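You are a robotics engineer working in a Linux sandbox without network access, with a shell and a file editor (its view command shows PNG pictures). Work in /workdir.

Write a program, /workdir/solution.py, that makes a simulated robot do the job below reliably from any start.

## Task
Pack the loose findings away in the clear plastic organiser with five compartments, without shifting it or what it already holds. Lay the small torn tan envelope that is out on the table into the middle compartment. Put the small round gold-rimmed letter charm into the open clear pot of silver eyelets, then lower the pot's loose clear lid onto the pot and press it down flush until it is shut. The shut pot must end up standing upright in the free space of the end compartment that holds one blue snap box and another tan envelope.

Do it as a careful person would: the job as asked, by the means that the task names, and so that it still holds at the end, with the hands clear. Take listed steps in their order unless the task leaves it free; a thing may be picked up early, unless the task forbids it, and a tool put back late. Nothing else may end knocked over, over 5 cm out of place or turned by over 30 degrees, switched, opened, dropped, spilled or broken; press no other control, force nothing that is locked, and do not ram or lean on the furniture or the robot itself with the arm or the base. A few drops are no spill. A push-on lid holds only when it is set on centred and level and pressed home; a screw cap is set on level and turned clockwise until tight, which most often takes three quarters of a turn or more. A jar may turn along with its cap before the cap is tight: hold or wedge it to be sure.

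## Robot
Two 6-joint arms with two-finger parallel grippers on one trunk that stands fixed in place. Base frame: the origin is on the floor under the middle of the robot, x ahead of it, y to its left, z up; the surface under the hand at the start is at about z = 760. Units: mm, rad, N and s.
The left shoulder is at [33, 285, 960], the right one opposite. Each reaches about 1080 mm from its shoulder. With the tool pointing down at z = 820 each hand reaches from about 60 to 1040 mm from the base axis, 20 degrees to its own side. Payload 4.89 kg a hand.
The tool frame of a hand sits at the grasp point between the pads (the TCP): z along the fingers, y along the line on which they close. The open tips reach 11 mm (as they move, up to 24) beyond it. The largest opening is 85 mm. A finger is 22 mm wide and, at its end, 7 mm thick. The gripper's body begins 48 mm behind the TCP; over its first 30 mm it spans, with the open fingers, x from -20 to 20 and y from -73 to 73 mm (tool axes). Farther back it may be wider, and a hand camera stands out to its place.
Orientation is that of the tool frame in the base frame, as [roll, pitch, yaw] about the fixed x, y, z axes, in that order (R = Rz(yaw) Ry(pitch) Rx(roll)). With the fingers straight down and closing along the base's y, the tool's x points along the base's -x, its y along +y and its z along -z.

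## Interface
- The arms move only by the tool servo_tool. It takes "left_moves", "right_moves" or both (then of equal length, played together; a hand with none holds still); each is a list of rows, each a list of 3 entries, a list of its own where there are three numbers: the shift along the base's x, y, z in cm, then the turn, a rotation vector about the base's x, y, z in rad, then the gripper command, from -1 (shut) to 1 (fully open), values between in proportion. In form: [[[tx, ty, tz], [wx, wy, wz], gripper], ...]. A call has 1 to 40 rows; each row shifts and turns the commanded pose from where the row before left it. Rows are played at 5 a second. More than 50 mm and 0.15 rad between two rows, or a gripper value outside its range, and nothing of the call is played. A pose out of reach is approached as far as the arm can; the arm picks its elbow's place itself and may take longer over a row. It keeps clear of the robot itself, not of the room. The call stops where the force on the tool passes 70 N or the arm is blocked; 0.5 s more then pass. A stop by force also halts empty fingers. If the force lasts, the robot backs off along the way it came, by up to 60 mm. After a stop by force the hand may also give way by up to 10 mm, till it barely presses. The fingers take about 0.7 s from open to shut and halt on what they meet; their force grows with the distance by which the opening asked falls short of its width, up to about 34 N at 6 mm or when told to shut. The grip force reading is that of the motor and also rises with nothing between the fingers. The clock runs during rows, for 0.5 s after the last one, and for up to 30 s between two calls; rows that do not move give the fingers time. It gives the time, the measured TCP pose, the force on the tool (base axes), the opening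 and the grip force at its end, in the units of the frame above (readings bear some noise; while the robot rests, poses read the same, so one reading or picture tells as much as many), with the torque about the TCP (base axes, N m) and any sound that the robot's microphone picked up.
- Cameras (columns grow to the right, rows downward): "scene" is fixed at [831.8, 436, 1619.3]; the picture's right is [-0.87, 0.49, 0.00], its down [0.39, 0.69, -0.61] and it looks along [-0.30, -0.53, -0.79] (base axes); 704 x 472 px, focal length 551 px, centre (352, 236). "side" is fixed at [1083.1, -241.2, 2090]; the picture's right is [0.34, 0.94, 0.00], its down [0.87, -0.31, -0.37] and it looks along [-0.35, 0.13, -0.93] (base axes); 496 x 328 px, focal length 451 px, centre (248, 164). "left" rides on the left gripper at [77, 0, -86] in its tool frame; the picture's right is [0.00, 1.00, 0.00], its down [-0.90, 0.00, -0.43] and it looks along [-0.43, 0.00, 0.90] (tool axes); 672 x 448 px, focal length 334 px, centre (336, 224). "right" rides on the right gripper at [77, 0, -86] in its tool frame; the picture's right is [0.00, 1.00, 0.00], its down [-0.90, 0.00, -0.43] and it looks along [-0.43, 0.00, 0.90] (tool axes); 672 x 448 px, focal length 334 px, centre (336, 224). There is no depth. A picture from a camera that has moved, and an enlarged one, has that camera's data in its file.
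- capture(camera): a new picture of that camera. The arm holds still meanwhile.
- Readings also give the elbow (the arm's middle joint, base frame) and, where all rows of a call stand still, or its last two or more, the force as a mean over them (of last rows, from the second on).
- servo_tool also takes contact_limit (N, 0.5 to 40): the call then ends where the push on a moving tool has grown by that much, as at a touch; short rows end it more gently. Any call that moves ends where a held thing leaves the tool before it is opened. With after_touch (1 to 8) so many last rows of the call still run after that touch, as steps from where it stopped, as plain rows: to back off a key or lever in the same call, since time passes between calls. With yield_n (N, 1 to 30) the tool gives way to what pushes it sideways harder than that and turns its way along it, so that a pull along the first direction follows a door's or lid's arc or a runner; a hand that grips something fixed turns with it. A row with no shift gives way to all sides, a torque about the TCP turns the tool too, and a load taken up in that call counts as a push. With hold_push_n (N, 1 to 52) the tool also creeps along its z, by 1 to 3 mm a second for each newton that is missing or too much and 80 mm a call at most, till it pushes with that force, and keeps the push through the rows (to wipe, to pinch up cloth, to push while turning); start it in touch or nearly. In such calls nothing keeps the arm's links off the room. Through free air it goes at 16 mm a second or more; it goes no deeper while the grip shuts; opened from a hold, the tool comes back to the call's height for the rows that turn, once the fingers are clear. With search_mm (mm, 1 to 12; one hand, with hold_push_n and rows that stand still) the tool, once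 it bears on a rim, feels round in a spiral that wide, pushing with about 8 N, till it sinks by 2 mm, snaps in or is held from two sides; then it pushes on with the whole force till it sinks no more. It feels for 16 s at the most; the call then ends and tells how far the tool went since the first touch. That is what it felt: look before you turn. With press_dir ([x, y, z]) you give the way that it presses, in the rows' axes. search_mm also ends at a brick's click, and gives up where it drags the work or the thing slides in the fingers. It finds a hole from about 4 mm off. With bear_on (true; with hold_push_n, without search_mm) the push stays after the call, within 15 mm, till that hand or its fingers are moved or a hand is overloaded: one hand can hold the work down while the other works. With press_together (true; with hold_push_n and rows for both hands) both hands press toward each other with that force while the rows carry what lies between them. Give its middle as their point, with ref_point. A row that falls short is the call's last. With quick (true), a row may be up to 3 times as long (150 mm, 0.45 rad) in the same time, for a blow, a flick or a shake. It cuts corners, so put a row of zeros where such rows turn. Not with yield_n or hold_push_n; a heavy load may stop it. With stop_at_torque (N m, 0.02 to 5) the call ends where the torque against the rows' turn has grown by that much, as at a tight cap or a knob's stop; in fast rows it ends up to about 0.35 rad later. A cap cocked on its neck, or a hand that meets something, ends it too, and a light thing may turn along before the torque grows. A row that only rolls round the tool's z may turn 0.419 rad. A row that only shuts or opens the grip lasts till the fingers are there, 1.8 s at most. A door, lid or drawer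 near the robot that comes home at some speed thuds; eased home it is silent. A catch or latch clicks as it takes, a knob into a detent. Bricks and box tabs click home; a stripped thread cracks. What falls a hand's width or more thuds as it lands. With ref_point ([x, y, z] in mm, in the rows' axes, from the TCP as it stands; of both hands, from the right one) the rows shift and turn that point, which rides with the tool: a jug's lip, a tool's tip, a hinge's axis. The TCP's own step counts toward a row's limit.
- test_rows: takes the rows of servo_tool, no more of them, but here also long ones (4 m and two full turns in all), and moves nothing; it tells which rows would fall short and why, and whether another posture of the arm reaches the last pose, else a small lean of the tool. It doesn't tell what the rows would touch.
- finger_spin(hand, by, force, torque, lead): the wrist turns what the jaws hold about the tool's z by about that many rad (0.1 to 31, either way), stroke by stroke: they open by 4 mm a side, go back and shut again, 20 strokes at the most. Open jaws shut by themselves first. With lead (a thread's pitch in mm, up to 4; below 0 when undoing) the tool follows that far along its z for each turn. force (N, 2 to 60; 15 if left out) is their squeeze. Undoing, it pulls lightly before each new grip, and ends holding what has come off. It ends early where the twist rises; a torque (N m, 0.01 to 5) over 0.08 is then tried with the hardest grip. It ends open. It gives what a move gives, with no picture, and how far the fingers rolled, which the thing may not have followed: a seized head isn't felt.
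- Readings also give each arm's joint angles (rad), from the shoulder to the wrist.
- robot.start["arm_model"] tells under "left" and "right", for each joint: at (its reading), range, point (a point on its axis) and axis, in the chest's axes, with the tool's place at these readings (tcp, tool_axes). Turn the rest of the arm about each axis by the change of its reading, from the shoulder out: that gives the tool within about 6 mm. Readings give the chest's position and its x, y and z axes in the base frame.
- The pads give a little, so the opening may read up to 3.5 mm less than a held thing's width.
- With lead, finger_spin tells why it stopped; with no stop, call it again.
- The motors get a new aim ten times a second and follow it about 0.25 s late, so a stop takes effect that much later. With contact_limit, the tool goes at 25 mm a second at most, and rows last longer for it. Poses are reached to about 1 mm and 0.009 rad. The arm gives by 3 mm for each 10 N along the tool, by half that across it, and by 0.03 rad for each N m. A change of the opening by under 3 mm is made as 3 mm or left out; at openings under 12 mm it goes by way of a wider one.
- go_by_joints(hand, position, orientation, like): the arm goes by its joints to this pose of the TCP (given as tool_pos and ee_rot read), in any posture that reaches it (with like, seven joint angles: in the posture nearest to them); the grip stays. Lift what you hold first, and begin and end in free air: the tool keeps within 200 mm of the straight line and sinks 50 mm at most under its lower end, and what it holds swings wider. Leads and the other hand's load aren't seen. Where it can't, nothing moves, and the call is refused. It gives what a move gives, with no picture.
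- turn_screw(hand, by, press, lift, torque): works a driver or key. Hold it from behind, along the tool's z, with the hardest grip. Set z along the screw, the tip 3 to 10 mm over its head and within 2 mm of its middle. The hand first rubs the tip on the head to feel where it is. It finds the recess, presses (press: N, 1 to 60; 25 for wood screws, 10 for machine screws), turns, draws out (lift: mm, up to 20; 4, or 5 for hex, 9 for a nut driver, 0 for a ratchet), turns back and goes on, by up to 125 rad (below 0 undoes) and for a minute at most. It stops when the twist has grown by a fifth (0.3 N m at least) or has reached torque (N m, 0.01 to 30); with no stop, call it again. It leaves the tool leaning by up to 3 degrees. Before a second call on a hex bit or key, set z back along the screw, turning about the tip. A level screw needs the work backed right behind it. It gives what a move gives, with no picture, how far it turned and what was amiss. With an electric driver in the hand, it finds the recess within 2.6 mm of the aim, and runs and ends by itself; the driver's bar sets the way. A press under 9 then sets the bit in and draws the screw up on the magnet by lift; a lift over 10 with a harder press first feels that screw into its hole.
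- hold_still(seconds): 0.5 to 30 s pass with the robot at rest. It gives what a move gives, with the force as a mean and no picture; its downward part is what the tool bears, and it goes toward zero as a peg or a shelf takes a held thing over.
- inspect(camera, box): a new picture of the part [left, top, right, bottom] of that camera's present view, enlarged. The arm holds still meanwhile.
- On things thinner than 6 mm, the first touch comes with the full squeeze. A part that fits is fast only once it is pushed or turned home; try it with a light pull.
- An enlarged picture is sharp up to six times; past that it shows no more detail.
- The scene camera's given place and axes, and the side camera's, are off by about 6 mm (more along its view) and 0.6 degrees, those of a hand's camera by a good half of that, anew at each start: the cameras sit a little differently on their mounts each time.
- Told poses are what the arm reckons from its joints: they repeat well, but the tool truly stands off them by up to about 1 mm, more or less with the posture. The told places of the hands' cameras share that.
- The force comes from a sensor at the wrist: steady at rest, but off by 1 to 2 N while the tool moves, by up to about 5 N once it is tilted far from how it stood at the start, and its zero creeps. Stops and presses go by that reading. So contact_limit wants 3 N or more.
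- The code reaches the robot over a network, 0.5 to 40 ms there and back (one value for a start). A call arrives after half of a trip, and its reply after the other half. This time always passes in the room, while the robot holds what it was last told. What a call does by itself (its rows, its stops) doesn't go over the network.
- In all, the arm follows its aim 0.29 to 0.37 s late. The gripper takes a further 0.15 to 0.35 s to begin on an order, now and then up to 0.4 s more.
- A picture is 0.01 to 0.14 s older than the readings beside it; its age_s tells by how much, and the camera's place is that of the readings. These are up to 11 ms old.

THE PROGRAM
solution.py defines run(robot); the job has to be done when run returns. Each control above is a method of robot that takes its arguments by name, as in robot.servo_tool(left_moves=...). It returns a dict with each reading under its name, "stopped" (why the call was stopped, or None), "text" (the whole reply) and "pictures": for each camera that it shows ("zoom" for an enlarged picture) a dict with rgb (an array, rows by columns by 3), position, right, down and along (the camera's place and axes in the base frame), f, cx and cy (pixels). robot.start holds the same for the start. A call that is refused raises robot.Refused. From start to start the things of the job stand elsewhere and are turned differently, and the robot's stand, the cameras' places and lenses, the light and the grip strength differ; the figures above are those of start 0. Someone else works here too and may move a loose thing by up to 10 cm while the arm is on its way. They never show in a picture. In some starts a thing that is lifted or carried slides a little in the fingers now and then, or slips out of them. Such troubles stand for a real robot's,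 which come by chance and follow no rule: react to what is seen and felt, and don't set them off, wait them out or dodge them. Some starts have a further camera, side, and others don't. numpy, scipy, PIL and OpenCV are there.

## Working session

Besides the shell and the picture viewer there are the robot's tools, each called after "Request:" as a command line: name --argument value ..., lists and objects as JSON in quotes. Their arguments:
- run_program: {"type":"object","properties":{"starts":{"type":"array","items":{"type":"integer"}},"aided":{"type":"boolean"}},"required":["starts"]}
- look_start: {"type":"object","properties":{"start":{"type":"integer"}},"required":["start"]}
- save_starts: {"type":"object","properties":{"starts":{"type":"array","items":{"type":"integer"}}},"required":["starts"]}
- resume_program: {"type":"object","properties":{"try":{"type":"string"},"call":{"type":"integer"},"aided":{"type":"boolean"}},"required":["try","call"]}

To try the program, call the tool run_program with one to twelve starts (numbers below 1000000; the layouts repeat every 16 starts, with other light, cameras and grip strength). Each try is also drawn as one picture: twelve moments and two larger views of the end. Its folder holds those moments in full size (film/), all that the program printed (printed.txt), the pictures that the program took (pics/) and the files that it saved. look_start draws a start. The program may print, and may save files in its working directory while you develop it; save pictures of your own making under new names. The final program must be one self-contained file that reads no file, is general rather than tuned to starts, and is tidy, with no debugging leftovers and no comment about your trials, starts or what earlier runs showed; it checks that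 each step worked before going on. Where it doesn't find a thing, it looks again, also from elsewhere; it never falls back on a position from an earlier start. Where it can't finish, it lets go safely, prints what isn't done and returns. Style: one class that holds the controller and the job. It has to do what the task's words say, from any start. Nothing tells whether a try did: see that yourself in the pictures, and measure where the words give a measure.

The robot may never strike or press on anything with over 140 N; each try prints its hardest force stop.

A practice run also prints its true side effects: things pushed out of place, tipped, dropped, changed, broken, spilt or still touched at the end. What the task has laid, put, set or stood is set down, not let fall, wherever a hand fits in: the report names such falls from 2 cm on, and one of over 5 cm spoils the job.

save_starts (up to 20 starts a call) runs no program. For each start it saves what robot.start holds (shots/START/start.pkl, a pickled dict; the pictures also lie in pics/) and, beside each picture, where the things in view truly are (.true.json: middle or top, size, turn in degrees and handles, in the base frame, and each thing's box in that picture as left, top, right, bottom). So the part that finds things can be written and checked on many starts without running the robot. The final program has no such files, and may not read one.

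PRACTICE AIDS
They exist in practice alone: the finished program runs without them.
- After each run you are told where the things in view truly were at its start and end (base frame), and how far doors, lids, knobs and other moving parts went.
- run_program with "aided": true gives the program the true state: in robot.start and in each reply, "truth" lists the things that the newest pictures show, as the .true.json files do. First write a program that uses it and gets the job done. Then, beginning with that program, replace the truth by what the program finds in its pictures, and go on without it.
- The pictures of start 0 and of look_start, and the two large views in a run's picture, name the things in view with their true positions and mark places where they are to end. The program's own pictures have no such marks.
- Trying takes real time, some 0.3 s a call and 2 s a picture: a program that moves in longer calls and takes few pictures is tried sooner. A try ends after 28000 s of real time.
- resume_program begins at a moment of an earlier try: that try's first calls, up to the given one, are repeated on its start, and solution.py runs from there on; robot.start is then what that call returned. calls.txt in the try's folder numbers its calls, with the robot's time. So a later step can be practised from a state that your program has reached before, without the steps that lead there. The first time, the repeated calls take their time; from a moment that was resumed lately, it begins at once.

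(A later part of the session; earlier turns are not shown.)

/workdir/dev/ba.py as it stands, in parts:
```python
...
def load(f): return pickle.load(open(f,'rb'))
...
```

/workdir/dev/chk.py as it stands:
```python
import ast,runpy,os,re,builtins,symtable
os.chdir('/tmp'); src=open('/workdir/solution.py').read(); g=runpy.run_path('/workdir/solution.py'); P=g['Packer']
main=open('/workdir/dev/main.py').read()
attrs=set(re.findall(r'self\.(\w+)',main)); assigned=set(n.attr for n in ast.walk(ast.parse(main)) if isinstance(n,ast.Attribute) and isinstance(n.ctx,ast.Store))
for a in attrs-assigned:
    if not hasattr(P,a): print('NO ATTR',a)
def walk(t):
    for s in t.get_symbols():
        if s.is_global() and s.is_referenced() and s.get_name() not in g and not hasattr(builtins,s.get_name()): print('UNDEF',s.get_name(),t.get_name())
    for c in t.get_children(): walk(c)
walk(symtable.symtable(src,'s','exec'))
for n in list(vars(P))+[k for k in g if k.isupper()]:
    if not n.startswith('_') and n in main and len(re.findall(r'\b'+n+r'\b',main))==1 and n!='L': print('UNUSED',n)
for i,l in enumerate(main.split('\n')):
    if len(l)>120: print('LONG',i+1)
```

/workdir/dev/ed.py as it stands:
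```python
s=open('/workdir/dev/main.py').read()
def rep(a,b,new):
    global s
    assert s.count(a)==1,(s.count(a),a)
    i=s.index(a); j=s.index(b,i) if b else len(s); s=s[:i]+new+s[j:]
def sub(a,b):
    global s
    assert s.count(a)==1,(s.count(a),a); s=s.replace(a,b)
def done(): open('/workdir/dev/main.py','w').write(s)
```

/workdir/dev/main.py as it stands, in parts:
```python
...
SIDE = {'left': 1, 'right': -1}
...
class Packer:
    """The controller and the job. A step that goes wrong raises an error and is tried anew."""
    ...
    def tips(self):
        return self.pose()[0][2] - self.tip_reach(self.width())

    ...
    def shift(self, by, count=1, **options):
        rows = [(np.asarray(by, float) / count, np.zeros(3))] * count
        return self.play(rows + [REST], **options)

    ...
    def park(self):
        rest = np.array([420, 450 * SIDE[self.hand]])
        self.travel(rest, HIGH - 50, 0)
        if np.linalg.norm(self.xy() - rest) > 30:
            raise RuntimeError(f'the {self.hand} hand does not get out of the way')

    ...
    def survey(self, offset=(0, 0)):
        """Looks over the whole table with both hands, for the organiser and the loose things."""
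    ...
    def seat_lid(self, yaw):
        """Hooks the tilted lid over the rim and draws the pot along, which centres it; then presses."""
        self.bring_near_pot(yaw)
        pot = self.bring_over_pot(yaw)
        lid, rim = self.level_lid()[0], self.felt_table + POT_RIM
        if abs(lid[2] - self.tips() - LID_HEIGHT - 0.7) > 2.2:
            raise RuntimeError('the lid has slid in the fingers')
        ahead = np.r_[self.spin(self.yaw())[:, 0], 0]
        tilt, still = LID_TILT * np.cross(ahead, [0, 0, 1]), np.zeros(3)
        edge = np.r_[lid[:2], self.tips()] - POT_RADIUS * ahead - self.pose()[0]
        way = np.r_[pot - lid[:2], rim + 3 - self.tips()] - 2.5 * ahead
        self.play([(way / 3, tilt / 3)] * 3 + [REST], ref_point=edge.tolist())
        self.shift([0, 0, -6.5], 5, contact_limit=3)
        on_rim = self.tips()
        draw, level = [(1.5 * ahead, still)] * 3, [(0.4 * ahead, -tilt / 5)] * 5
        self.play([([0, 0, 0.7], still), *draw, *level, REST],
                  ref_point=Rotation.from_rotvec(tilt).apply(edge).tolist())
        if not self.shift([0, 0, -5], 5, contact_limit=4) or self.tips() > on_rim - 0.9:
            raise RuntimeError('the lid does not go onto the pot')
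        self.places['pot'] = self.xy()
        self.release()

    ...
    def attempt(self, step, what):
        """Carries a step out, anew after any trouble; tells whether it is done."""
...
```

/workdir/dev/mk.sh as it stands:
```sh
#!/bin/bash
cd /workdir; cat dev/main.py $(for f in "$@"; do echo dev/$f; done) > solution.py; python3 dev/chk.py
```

```bash
cd /workdir && python3 - <<'E'
import sys; sys.path.insert(0,'dev')
from ed import *
import ed
sub("""        self.shift([0, 0, -6.5], 5, contact_limit=3)
        on_rim = self.tips()
""","""        self.shift([0, 0, -5.5], 5, contact_limit=3)
""")
sub("self.tips() > on_rim - 0.9:","self.tips() > rim + 1.5:")
done()
E
cat > dev/x9.py <<'E'

def run(robot):
    pics={h:robot.capture(camera=h)['pictures'][h] for h in SIDE}
    st=dict(robot.hold_still(seconds=0.5)); st['pictures']=pics
    st['arm_model']={h:{'point':[[60,420*SIDE[h],0]]} for h in SIDE}; st['chest position']=[0,0,960]
    robot.start=st
    self=Packer(robot); self.survey()
    print(self.attempt(self.shut_pot,'shut'))
    print(self.attempt(self.stow_pot,'stow'))
    self.park()
E
python3 - <<'E'
import pickle,glob
f=sorted(glob.glob('/workdir/shots/*/start.pkl'))[0]
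s=pickle.load(open(f,'rb'))
print(f,s['arm_model']['left']['point'][0],s['arm_model']['right']['point'][0],s['chest position'])
E
dev/mk.sh dbg.py x9.py; cat dev/dbg.py | head -70
```

```text
/workdir/shots/0/start.pkl [60.0, 420.0, 0.0] [60.0, -420.0, 0.0] [-0.2, -0.1, 960.0]

# ---- development logging
import functools, time as _time
_log=open('log.txt','w')
def _fmt(v):
    if isinstance(v,dict): return '.'
    if isinstance(v,Grip): return v.kind
    if isinstance(v,(tuple,list)): return '('+' '.join(_fmt(x) for x in v[:6])+')'
    if isinstance(v,np.ndarray): return '['+' '.join(f'{x:.3f}' if abs(x)<0.1 else f'{x:.2f}' for x in v.ravel()[:9])+']'
    if isinstance(v,(float,np.floating)): return f'{v:.2f}'
    return str(v)
def L(*a): _log.write(' '.join(_fmt(x) for x in a)+'\n'); _log.flush()
def _wrap(name,args=True):
    f=getattr(Packer,name)
    @functools.wraps(f)
    def g(self,*a,**k):
        try: r=f(self,*a,**k)
        except Exception as e:
            L(f"{self.state['clock']:.0f}s",name,'RAISED',repr(e)[:120]); raise
        x=[]
        if name=='calibrate': x=[self.hand,self.mount[self.hand],self.frame]
        if name=='survey': x=[self.frame,*[(k,v) for k,v in self.hints.items()]]
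        if name in('jaws','settle','shift'): x=[self.xy(),self.tips(),'w',self.width(),self.state[self.hand+'_finger_force'],'F',self.state[self.hand+'_force'][2],'snap' if 'snap' in self.state['text'] else '']
        if name=='measure_gap': x=[self.frame,self.to_organiser(r)]
        if name=='held_lid': x=['rel',r[0][:3]-np.r_[self.xy(),self.tips()]]
        if name=='shift' and abs(a[0][2])<1e-9: return r
        L(f"{self.state['clock']:.0f}s",name,*([v for v in a if isinstance(v,(str,int,float,np.ndarray,Grip))] if args else []),'->',r,*x); return r
    setattr(Packer,name,g)
for _n in 'check_pot bring_over_pot press_lid calibrate survey jaws settle shift measure_gap held_lid best_spot fit_envelope fit_rings locate best_yaw pick release envelope_in_bay pot_in_bay charm_in_pot'.split(): _wrap(_n)
_wrap('spot_organiser',False)
_play=Packer.play
def _p(self,rows,**o):
    try: return _play(self,rows,**o)
    finally:
        t=[l for l in self.state['text'].split('\n') if 'heard' in l or 'reach' in l or 'left the' in l or 'slid' in l]
        if t: L(f"{self.state['clock']:.0f}s",'TEXT',self.xy(),self.tips(),' | '.join(t)[:200])
Packer.play=_p

def _truth(robot,cams):
    T={}
    for c in cams:
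        try: o=robot.capture(camera=c)
        except Exception: continue
        for t in o.get('truth',[]): T[t['name']]=t
    return T
def run(robot):
    aided='truth' in robot.start
    if aided: A=_truth(robot,('scene','side'))
    p=Packer(robot); p.run()
    if aided:
        p.travel(p.from_organiser([40,40]),1050,0); B=_truth(robot,('scene','side',p.hand)); p.park()
        O=np.array(B['organiser fifth bay']['top']); out=[]
        for n,t in B.items():
            c=np.array(t.get('centre',t.get('top')))
            if n in('eyelet pot','eyelet pot lid','letter charm','torn envelope'): out.append(f"{n.split()[-1]} {(c-O).astype(int).tolist()} t{t.get('tilt')}")
            elif n in A:
                d=c-np.array(A[n].get('centre',A[n].get('top')))
                if abs(d).max()>=1: out.append(f"MOVED {n} {d.astype(int).tolist()}")
        L('END','; '.join(out))
def _note(self,*v):
    x=[]
    if 'truth' in self.robot.start:
        for t in self.robot.capture(camera=self.hand).get('truth',[]):
            if self.load and t['name']=={'envelope':'torn envelope','pot':'eyelet pot','lid':'eyelet pot lid','charm':'letter charm'}[self.load.kind]:
                d=np.array(t['centre'])-np.r_[self.xy(),self.tips()]; x=['TRUE',np.r_[d[:2]@self.spin(self.yaw()),d[2]],t['tilt']]
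    L(f"{self.state['clock']:.0f}s",'NOTE',*v,*x)
Packer.note=_note
_carry=Packer.carry
def _c(self,*a):
    _carry(self,*a); L(f"{self.state['clock']:.0f}s",'carry',self.load,self.xy(),self.tips())
```

Request:
resume_program --try "051_start123" --call 142

```text
start 123: the program ran to its end; ended at 452 s after 114 calls; force stops 0; side effects: none; picture: runs/056_start123/film.png
truly, at the start (base frame, mm): torn envelope middle [460.0, 310.0, 765.0], turned 64.0 degrees; organiser third bay top [798.0, 149.0, 762.0], turned -90.0 degrees; letter charm middle [687.0, 39.0, 761.0], turned 151.0 degrees; eyelet pot middle [478.0, 116.0, 773.0], turned 30.0 degrees; organiser fifth bay top [798.0, 41.0, 762.0], turned -90.0 degrees; maroon button middle [760.0, 281.0, 774.0], turned -70.0 degrees; navy button middle [737.0, 261.0, 774.0], turned -70.0 degrees; press lever middle [851.0, 640.0, 902.0], turned to -48.0 degrees (shut -48.0, open 1.0); cream button middle [761.0, 262.0, 774.0], turned -70.0 degrees; brad box middle [750.0, 262.0, 767.0], turned -90.0 degrees; seed bead bag middle [834.0, 262.0, 788.0], turned -90.0 degrees; gem jar lid middle [729.0, 203.0, 782.0], turned -90.0 degrees; purple gem jar middle [742.0, 203.0, 782.0], turned -90.0 degrees; leaf charm packet middle [825.0, 261.0, 768.0], turned -90.0 degrees; red eyelet setter middle [924.0, 258.0, 842.0], turned -90.0 degrees; topaz gem jar middle [762.0, 203.0, 782.0], turned -90.0 degrees
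truly, at the end (base frame, mm): torn envelope middle [781.0, 148.0, 769.0], turned 90.0 degrees; organiser third bay top [798.0, 149.0, 762.0], turned -90.0 degrees; letter charm middle [742.0, 41.0, 776.0], turned 160.0 degrees; eyelet pot middle [745.0, 41.0, 775.0], turned 29.0 degrees; organiser fifth bay top [798.0, 41.0, 762.0], turned -90.0 degrees
truly, parts that move: press lever turns from -48 (shut) to 1 (open) degrees: -48 at the start, -48 to -48 on the way, -48 at the end; teal setter grip slides from 0 (shut) to 40 (open) mm: -0 at the start, -0 to -0 on the way, -0 at the end; yellow setter grip slides from 0 (shut) to 40 (open) mm: -0 at the start, -0 to -0 on the way, -0 at the end; organiser lid turns from 0 (shut) to 144 (open) degrees: 144.1 at the start, 144.1 to 144.1 on the way, 144.1 at the end; red setter grip slides from 0 (shut) to 40 (open) mm: -0 at the start, -0 to -0 on the way, -0 at the end
shut: the lid lay askew on the pot
True
True
```

```bash
cd /workdir && dev/mk.sh && cat dev/chk.py && cmp solution.py dev/main.py && awk 'length>110' solution.py | wc -l && cp solution.py dev/m8.py; sed -n 345,597p solution.py
```

```text
import ast,runpy,os,re,builtins,symtable
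os.chdir('/tmp'); src=open('/workdir/solution.py').read(); g=runpy.run_path('/workdir/solution.py'); P=g['Packer']
main=open('/workdir/dev/main.py').read()
attrs=set(re.findall(r'self\.(\w+)',main)); assigned=set(n.attr for n in ast.walk(ast.parse(main)) if isinstance(n,ast.Attribute) and isinstance(n.ctx,ast.Store))
for a in attrs-assigned:
    if not hasattr(P,a): print('NO ATTR',a)
def walk(t):
    for s in t.get_symbols():
        if s.is_global() and s.is_referenced() and s.get_name() not in g and not hasattr(builtins,s.get_name()): print('UNDEF',s.get_name(),t.get_name())
    for c in t.get_children(): walk(c)
walk(symtable.symtable(src,'s','exec'))
for n in list(vars(P))+[k for k in g if k.isupper()]:
    if not n.startswith('_') and n in main and len(re.findall(r'\b'+n+r'\b',main))==1 and n!='L': print('UNUSED',n)
for i,l in enumerate(main.split('\n')):
    if len(l)>120: print('LONG',i+1)
0
        grid = np.stack(np.meshgrid(along, across, indexing='ij'), -1) @ self.spin(yaw).T + xy[:2]
        pixels = self.project(pic, np.dstack([grid, np.full(grid.shape[:2], z)])).astype(np.float32)
        rgb = pic['rgb'].astype(np.float32) + 4
        shrink = pic['f'] / np.linalg.norm(np.r_[xy[:2], z] - pic['origin']) / scale
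        if shrink > 1.2:
            rgb = cv2.GaussianBlur(rgb, (0, 0), 0.4 * shrink)
        colours = cv2.remap(rgb, pixels, None, cv2.INTER_LINEAR, borderMode=cv2.BORDER_REPLICATE)
        in_view = ((pixels >= 0) & (pixels <= np.array(rgb.shape[1::-1]) - 1)).all(-1)
        some = rgb[::4, ::4].reshape(-1, 3)
        tint = np.ptp(some, axis=1) / some.max(1)
        return colours / np.median(some[tint <= np.median(tint)], axis=0), grid, in_view

    # ------------------------------------------------------------------ recognising things

    @staticmethod
    def warmth(colours):
        return (colours[..., 0] - colours[..., 2]) / (colours[..., 0] + colours[..., 2])

    def tan(self, colours):
        red, green, _ = np.moveaxis(colours, -1, 0)
        return np.clip((self.warmth(colours) - 0.12) / 0.15, 0, 1) * (green > 0.5 * red)

    @staticmethod
    def busy(colours):
        """Where a map shows something other than the plain table."""
        grey = np.log(colours.mean(-1))
        return (abs(grey - cv2.GaussianBlur(grey, (0, 0), 2)) > 0.07) | (np.ptp(colours, axis=-1) > 0.2)

    @staticmethod
    def sectors(values, inner, outer, count=8):
        """For every pixel, the means over the sectors of a ring round it."""
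        y, x = np.mgrid[-int(outer):int(outer) + 1, -int(outer):int(outer) + 1]
        ring = (np.hypot(x, y) >= inner) & (np.hypot(x, y) <= outer)
        part = ((np.arctan2(y, x) / (2 * math.pi) + 0.5) * count).astype(int) % count
        kernels = [(ring & (part == k)).astype(np.float32) for k in range(count)]
        return np.stack([cv2.filter2D(values.astype(np.float32), -1, k / k.sum()) for k in kernels])

    def likeness(self, kind, colours):
        """How much the surroundings of each pixel of a map (1 px a mm) look like the thing."""
        sectors = self.sectors
        if kind == 'envelope':            # a tan patch of its size with little tan round it
            tan = self.tan(colours)
            around = np.sort(sectors(tan, 31, 36), axis=0)
            return sectors(tan, 0, 15).min(0) - around[3] - 0.5 * around.mean(0)
        if kind == 'charm':               # a closed golden ring
            warm = np.clip(self.warmth(colours), 0, 0.3)
            ring = np.sort(sectors(warm, 6.5, 9.5) - sectors(warm, 12.5, 16), axis=0)[1]
            return 5 * ring - sectors(warm, 0, 3, 1)[0]
        grey = np.log(colours.mean(-1))
        rough = np.minimum(abs(grey - cv2.GaussianBlur(grey, (0, 0), 2)), 0.15)
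        if kind == 'lid':                 # a pale ring with the bare table inside
            beside = np.maximum(sectors(grey, 9, 16), sectors(grey, 27, 31))
            ring = np.sort(sectors(grey, 19.5, 24) - beside, axis=0)[1]
            return 10 * (ring - sectors(rough, 0, 14, 1)[0])
        tint = np.maximum(np.ptp(colours, axis=-1) / colours.max(-1) - 0.12, 0)
        glitter = np.sort(sectors(rough, 12, 17), axis=0)[:3].mean(0)   # a colourless, glittering disc
        return (15 * (glitter - np.sort(sectors(rough, 27, 33), axis=0)[4])
                - 3 * np.sort(sectors(tint, 0, 18), axis=0)[3])

    def best_spot(self, pic, kind, xy, z, within):
        """Middle and score of what looks most like the thing near xy."""
        colours, grid, _ = self.plan(pic, xy, z, within + 37)
        score = np.where(np.linalg.norm(grid - xy[:2], axis=-1) <= within, self.likeness(kind, colours), -1)
        top = np.unravel_index(np.argmax(score), score.shape)
        weight = np.maximum(score - score[top] + max(0.5 * score[top], 0.01), 0)
        weight *= np.linalg.norm(grid - grid[top], axis=-1) < 22
        return np.tensordot(weight, grid, 2) / weight.sum(), score[top]

    def fit_envelope(self, pic, xy, z):
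        """The envelope's place, its heading from flap to body, its face (-1: overturned); the score."""
        colours, grid, _ = self.plan(pic, xy, z, 56, 2)
        tan, found = self.tan(colours).astype(np.float32), []
        for heading, face in itertools.product(np.radians(np.arange(-180, 180, 2)), (1, -1)):
            outline = (ENVELOPE_OUTLINE * [1, face] @ self.spin(heading).T)[:, ::-1] * 2 + 80
            inside = cv2.fillPoly(np.zeros((161, 161), np.uint8), [np.int32(outline * 16)], 1, shift=4)
            band = cv2.dilate(inside, cv2.getStructuringElement(cv2.MORPH_ELLIPSE, (21, 21))) - inside
            template = np.float32(inside / inside.sum() - band / band.sum())
            score = cv2.matchTemplate(tan, template, cv2.TM_CCORR)
            row, column = np.unravel_index(np.argmax(score), score.shape)
            found.append((score[row, column], *grid[row + 80, column + 80], heading, face))
        score, *place = max(found)
        return np.array(place), score

    def line_picture(self, pic, point, blur):
        per_mm = pic['f'] / np.linalg.norm(point[:3] - pic['origin'])
        return cv2.GaussianBlur(np.log(pic['rgb'].astype(np.float32).mean(-1) + 4), (0, 0), blur * per_mm)

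    def line_scores(self, pic, grey, points, poses):
        """How much brighter points of a part are than their two sides; a pose is x, y, z and two slopes."""
        poses = np.atleast_2d(poses)
        tilts = Rotation.from_rotvec(np.c_[poses[:, 4], -poses[:, 3], np.zeros(len(poses))]).as_matrix()
        pixels = self.project(pic, points[:, None] @ tilts.transpose(0, 2, 1) + poses[:, None, :3])
        inner, middle, outer = ndimage.map_coordinates(grey, [pixels[..., 1], pixels[..., 0]],
                                                       order=1, mode='nearest')
        return np.tanh((middle - (inner + outer) / 2) / 0.15).mean(-1)

    @staticmethod
    def ring_points(rings, count=120):
        """Points just inside, on and just outside the rings."""
        angle = np.linspace(0, 2 * math.pi, count, endpoint=False)
        way = np.c_[np.cos(angle), np.sin(angle), np.zeros(count)]
        return np.array([np.vstack([way * (r + side) + [0, 0, z] for r, z in rings])
                         for side in (-0.9, 0, 0.9)])

    def fit_rings(self, pic, rings, guess, within, free):
        """Pose and score of a clear round part; the first `free` entries of the pose are fitted."""
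        soft, sharp = (self.line_picture(pic, guess, blur) for blur in (0.35, 0.2))
        few, many = self.ring_points(rings, 24), self.ring_points(rings)
        steps = np.arange(-within, within + 0.01, 0.7)
        ahead = self.spin(self.yaw())[:, 0]
        heights, slopes = ((1, -2, -5), np.arange(-0.3, 0.31, 0.05)) if free == 5 else ((0,), (0,))
        offsets = itertools.product(steps, steps, heights, slopes)
        seeds = np.r_[guess[:3], 0, 0] + [(x, y, z, *ahead * slope) for x, y, z, slope in offsets]
        unit, fits = np.diag([1, 1, 1, 0.04, 0.04])[:free], []
        simplex = np.vstack([np.zeros(free), 0.5 * np.eye(free)])
        options = dict(initial_simplex=simplex, xatol=0.03, fatol=1e-3)
        batches = np.array_split(seeds, len(seeds) // 500 + 1)
        rough = np.concatenate([self.line_scores(pic, soft, few, batch) for batch in batches])
        for seed in seeds[np.argsort(-rough)[:8]]:
            fit = minimize(lambda v: -self.line_scores(pic, sharp, many, seed + v @ unit)[0], simplex[0],
                           method='Nelder-Mead', options=options)
            fits.append((seed + fit.x @ unit, -fit.fun))
        return max(fits, key=lambda fit: fit[1])

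    def tab_heading(self, pic, lid):
        outline = np.vstack([np.linspace(a, b, 10) for a, b in zip(TAB_OUTLINE, TAB_OUTLINE[1:])])
        grey = self.line_picture(pic, lid, 0.4)
        headings, scores = np.radians(np.arange(-180, 180, 2)), []
        for heading in headings:
            points = np.array([np.c_[outline @ self.spin(heading).T * grow, np.full(len(outline), -0.7)]
                               for grow in (0.95, 1, 1.05)])
            scores.append(self.line_scores(pic, grey, points, lid)[0])
        return headings[np.argmax(ndimage.gaussian_filter1d(np.array(scores), 1.5, mode='wrap'))]

    def recognise(self, pic, kind, xy):
        """The exact place of the thing if the close picture shows it at xy, else None."""
        if kind == 'envelope':
            place, score = self.fit_envelope(pic, xy, TABLE + THINGS[kind].seen_at)
            expected = kind in self.places and np.linalg.norm(place[:2] - self.places[kind][:2]) < 40
            return place if score > (0.55 if expected else 0.7) else None
        if kind == 'charm':
            middle, score = self.best_spot(pic, kind, xy, TABLE + THINGS[kind].seen_at, 5)
            return np.r_[middle, 0] if score > 0.3 else None
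        top, within = (TABLE + LID_HEIGHT, 5) if kind == 'lid' else (TABLE + SHUT_HEIGHT, 20)
        lid, score = self.fit_rings(pic, LID_RINGS, np.r_[xy[:2], top], within, 3)
        if score > 0.4:
            return np.r_[lid[:2], self.tab_heading(pic, lid)]
        if kind == 'pot':
            rim, score = self.fit_rings(pic, RIM_RING, np.r_[xy[:2], TABLE + POT_RIM], within, 2)
            if score > 0.45:
                return np.r_[rim[:2], math.nan]       # open: no tab to give it a heading
        return None

    # ------------------------------------------------------------------ the organiser

    def spot_organiser(self, pic, xy, half, headings):
        """Score and frame of the best match for the colours of the snap boxes and their neighbours."""
        colours, grid, in_view = self.plan(pic, xy, BOX_TOP, half)
        red, green, blue = np.moveaxis(colours, -1, 0)
        classes = dict(navy=np.clip((-self.warmth(colours) - 0.06) / 0.12, 0, 1) * (red < 0.7),
                       red=np.clip((red / green - 1.1) / 0.2, 0, 1) * (green < 1.25 * blue),
                       tan=self.tan(colours) * (green > 1.2 * blue))
        classes['bare'] = np.clip(1 - sum(classes.values()), 0, 1)
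        classes = {name: cv2.blur(np.float32(part * in_view), (3, 3))[::2, ::2]
                   for name, part in classes.items()}
        offsets, found = np.stack(np.mgrid[-110:111:2, -110:111:2], -1), []
        for heading in headings:
            u, v = np.moveaxis(offsets @ self.spin(heading), -1, 0)
            total = 0
            for name, u0, u1, v0, v1 in PRINT:
                patch = np.float32((u >= u0) & (u <= u1) & (v >= v0) & (v <= v1))
                share = cv2.filter2D(classes[name], -1, patch / patch.sum(), borderType=cv2.BORDER_CONSTANT)
                total = total + np.log(np.maximum(share, 0) + 0.01) / len(PRINT)
            top = np.unravel_index(np.argmax(total), total.shape)
            found.append((math.exp(total[top]), *grid[::2, ::2][top], heading))
        score, *frame = max(found)
        return score, np.array(frame)

    def fit_box(self, pic, frame):
        """The organiser's frame from the snap box's front edge and white line, or None."""
        scale = 8
        for within, turns in ((9, np.arange(-6, 7, 1.5)), (2, np.arange(-1.5, 1.6, 0.3))):
            found = []
            for heading in frame[2] + np.radians(turns):
                middle = frame[:2] + self.spin(heading) @ [20, -10]
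                grey = self.plan(pic, middle, BOX_TOP, (34, 26), scale, heading)[0].mean(-1)
                grey /= np.percentile(grey, 95)
                across = np.median(grey[18 * scale:62 * scale], axis=0)
                ridge = -ndimage.gaussian_filter1d(across, 0.4 * scale, order=2) * scale ** 2
                v, line = self.peak(ridge[(36 - within) * scale:(36 + within) * scale])
                v = v / scale - within
                along = np.percentile(grey[:, int((10 + v) * scale):int((34 + v) * scale)], 25, axis=1)
                fall = -ndimage.gaussian_filter1d(along, 0.3 * scale, order=1) * scale
                u, edge = self.peak(fall[(14 - within) * scale:(14 + within) * scale])
                corner = frame[:2] + self.spin(heading) @ [u / scale - within, v]
                found.append((line * edge, *corner, heading))
            index, _ = self.peak(np.array(found)[:, 0])
            strength, *frame = (np.interp(index, np.arange(len(found)), column) for column in zip(*found))
            frame = np.array(frame)
        return frame if strength > 0.4 else None

    def calibrate(self):
        """Measures how the camera sits on the hand at work, and the organiser's frame with it."""
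        side, heading, views = SIDE[self.hand], self.frame[2], []
        self.jaws(85)
        for x, y, height, yaw in ((-10, 0, 200, 0), (5, 0, 90, 0), (-20, 0, 110, 1.3), (-20, 0, 190, 1.3),
                                  (-20, 0, 190, -1.3), (-20, 0, 110, -1.3), (-10, 45 * side, 130, 0),
                                  (-25, -8, 90, 0)):
            yaw = float(np.clip(heading + yaw, -MAX_YAW, MAX_YAW))
            self.travel(self.from_organiser([x, y]), TABLE + height, yaw)
            middle = self.from_organiser([20, -10])
            pic = self.picture(middle, BOX_TOP, 48 if views else 110)
            if not views:
                headings = heading + np.radians(np.arange(-15, 16, 3))
                _, self.frame = self.spot_organiser(pic, middle, 110, headings)
            frame = self.fit_box(pic, self.frame)
            if frame is not None:
                self.frame = frame if not views else self.frame
                line = [frame[:2], frame[:2] + self.spin(frame[2]) @ [50, 0]]
                views.append((pic, self.project(pic, np.c_[line, [BOX_TOP] * 2])))
        if len(views) < 6:
            raise RuntimeError('the snap box in the end compartment is not to be made out')

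        def misses(values):
            out = []
            for pic, pixels in views:
                near, far = self.on_level(self.mounted(pic, values[:6]), pixels, BOX_TOP)
                out += [*(near - values[6:8]), 0.5 * ((far - near) @ self.spin(values[8]))[1]]
            return np.r_[np.array(out) / 0.15, values[:3] / 5, values[3:6] / 0.008]

        units = [1, 1, 1, 0.003, 0.003, 0.003, 1, 1, 0.003]
        fit = least_squares(misses, np.r_[np.zeros(6), self.frame], loss='soft_l1', f_scale=2, x_scale=units)
        if np.median(abs(fit.fun)) > 2.5:
            raise RuntimeError('the views of the snap box disagree')
        self.mount[self.hand] = fit.x[:6]
        self.frame = self.frames[self.hand] = fit.x[6:]

    def measure_gap(self):
        """The middle of the free space between the front wall and the snap box."""
        heading = self.frame[2]
        pic = self.look_down(self.from_organiser([0, END_BAY]), BOX_TOP, 62, heading, 28, WALL_TOP + 18)
        frame = self.fit_box(pic, self.frame)
        if frame is None:
            raise RuntimeError('the snap box in the end compartment is not to be made out')
        self.frame = self.frames[self.hand] = frame
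        spot = self.from_organiser([FRONT_WALL, END_BAY])
        pic = self.look_down(spot, WALL_TOP, 30, heading, 28, WALL_TOP + 18)
        along = np.median(self.plan(pic, spot, WALL_TOP, (5, 14), 10, heading)[0].mean(-1), axis=1)
        index, _ = self.peak(ndimage.gaussian_filter1d(along, 2, order=1)[35:])
        wall = FRONT_WALL + index / 10 - 1.5
        if -wall < LID_RADIUS + POT_RADIUS:
            raise RuntimeError('the free space in the end compartment is too short for the pot')
        return self.from_organiser([(wall + LID_RADIUS - POT_RADIUS + POT_TILT * SHUT_HEIGHT) / 2, END_BAY])
```

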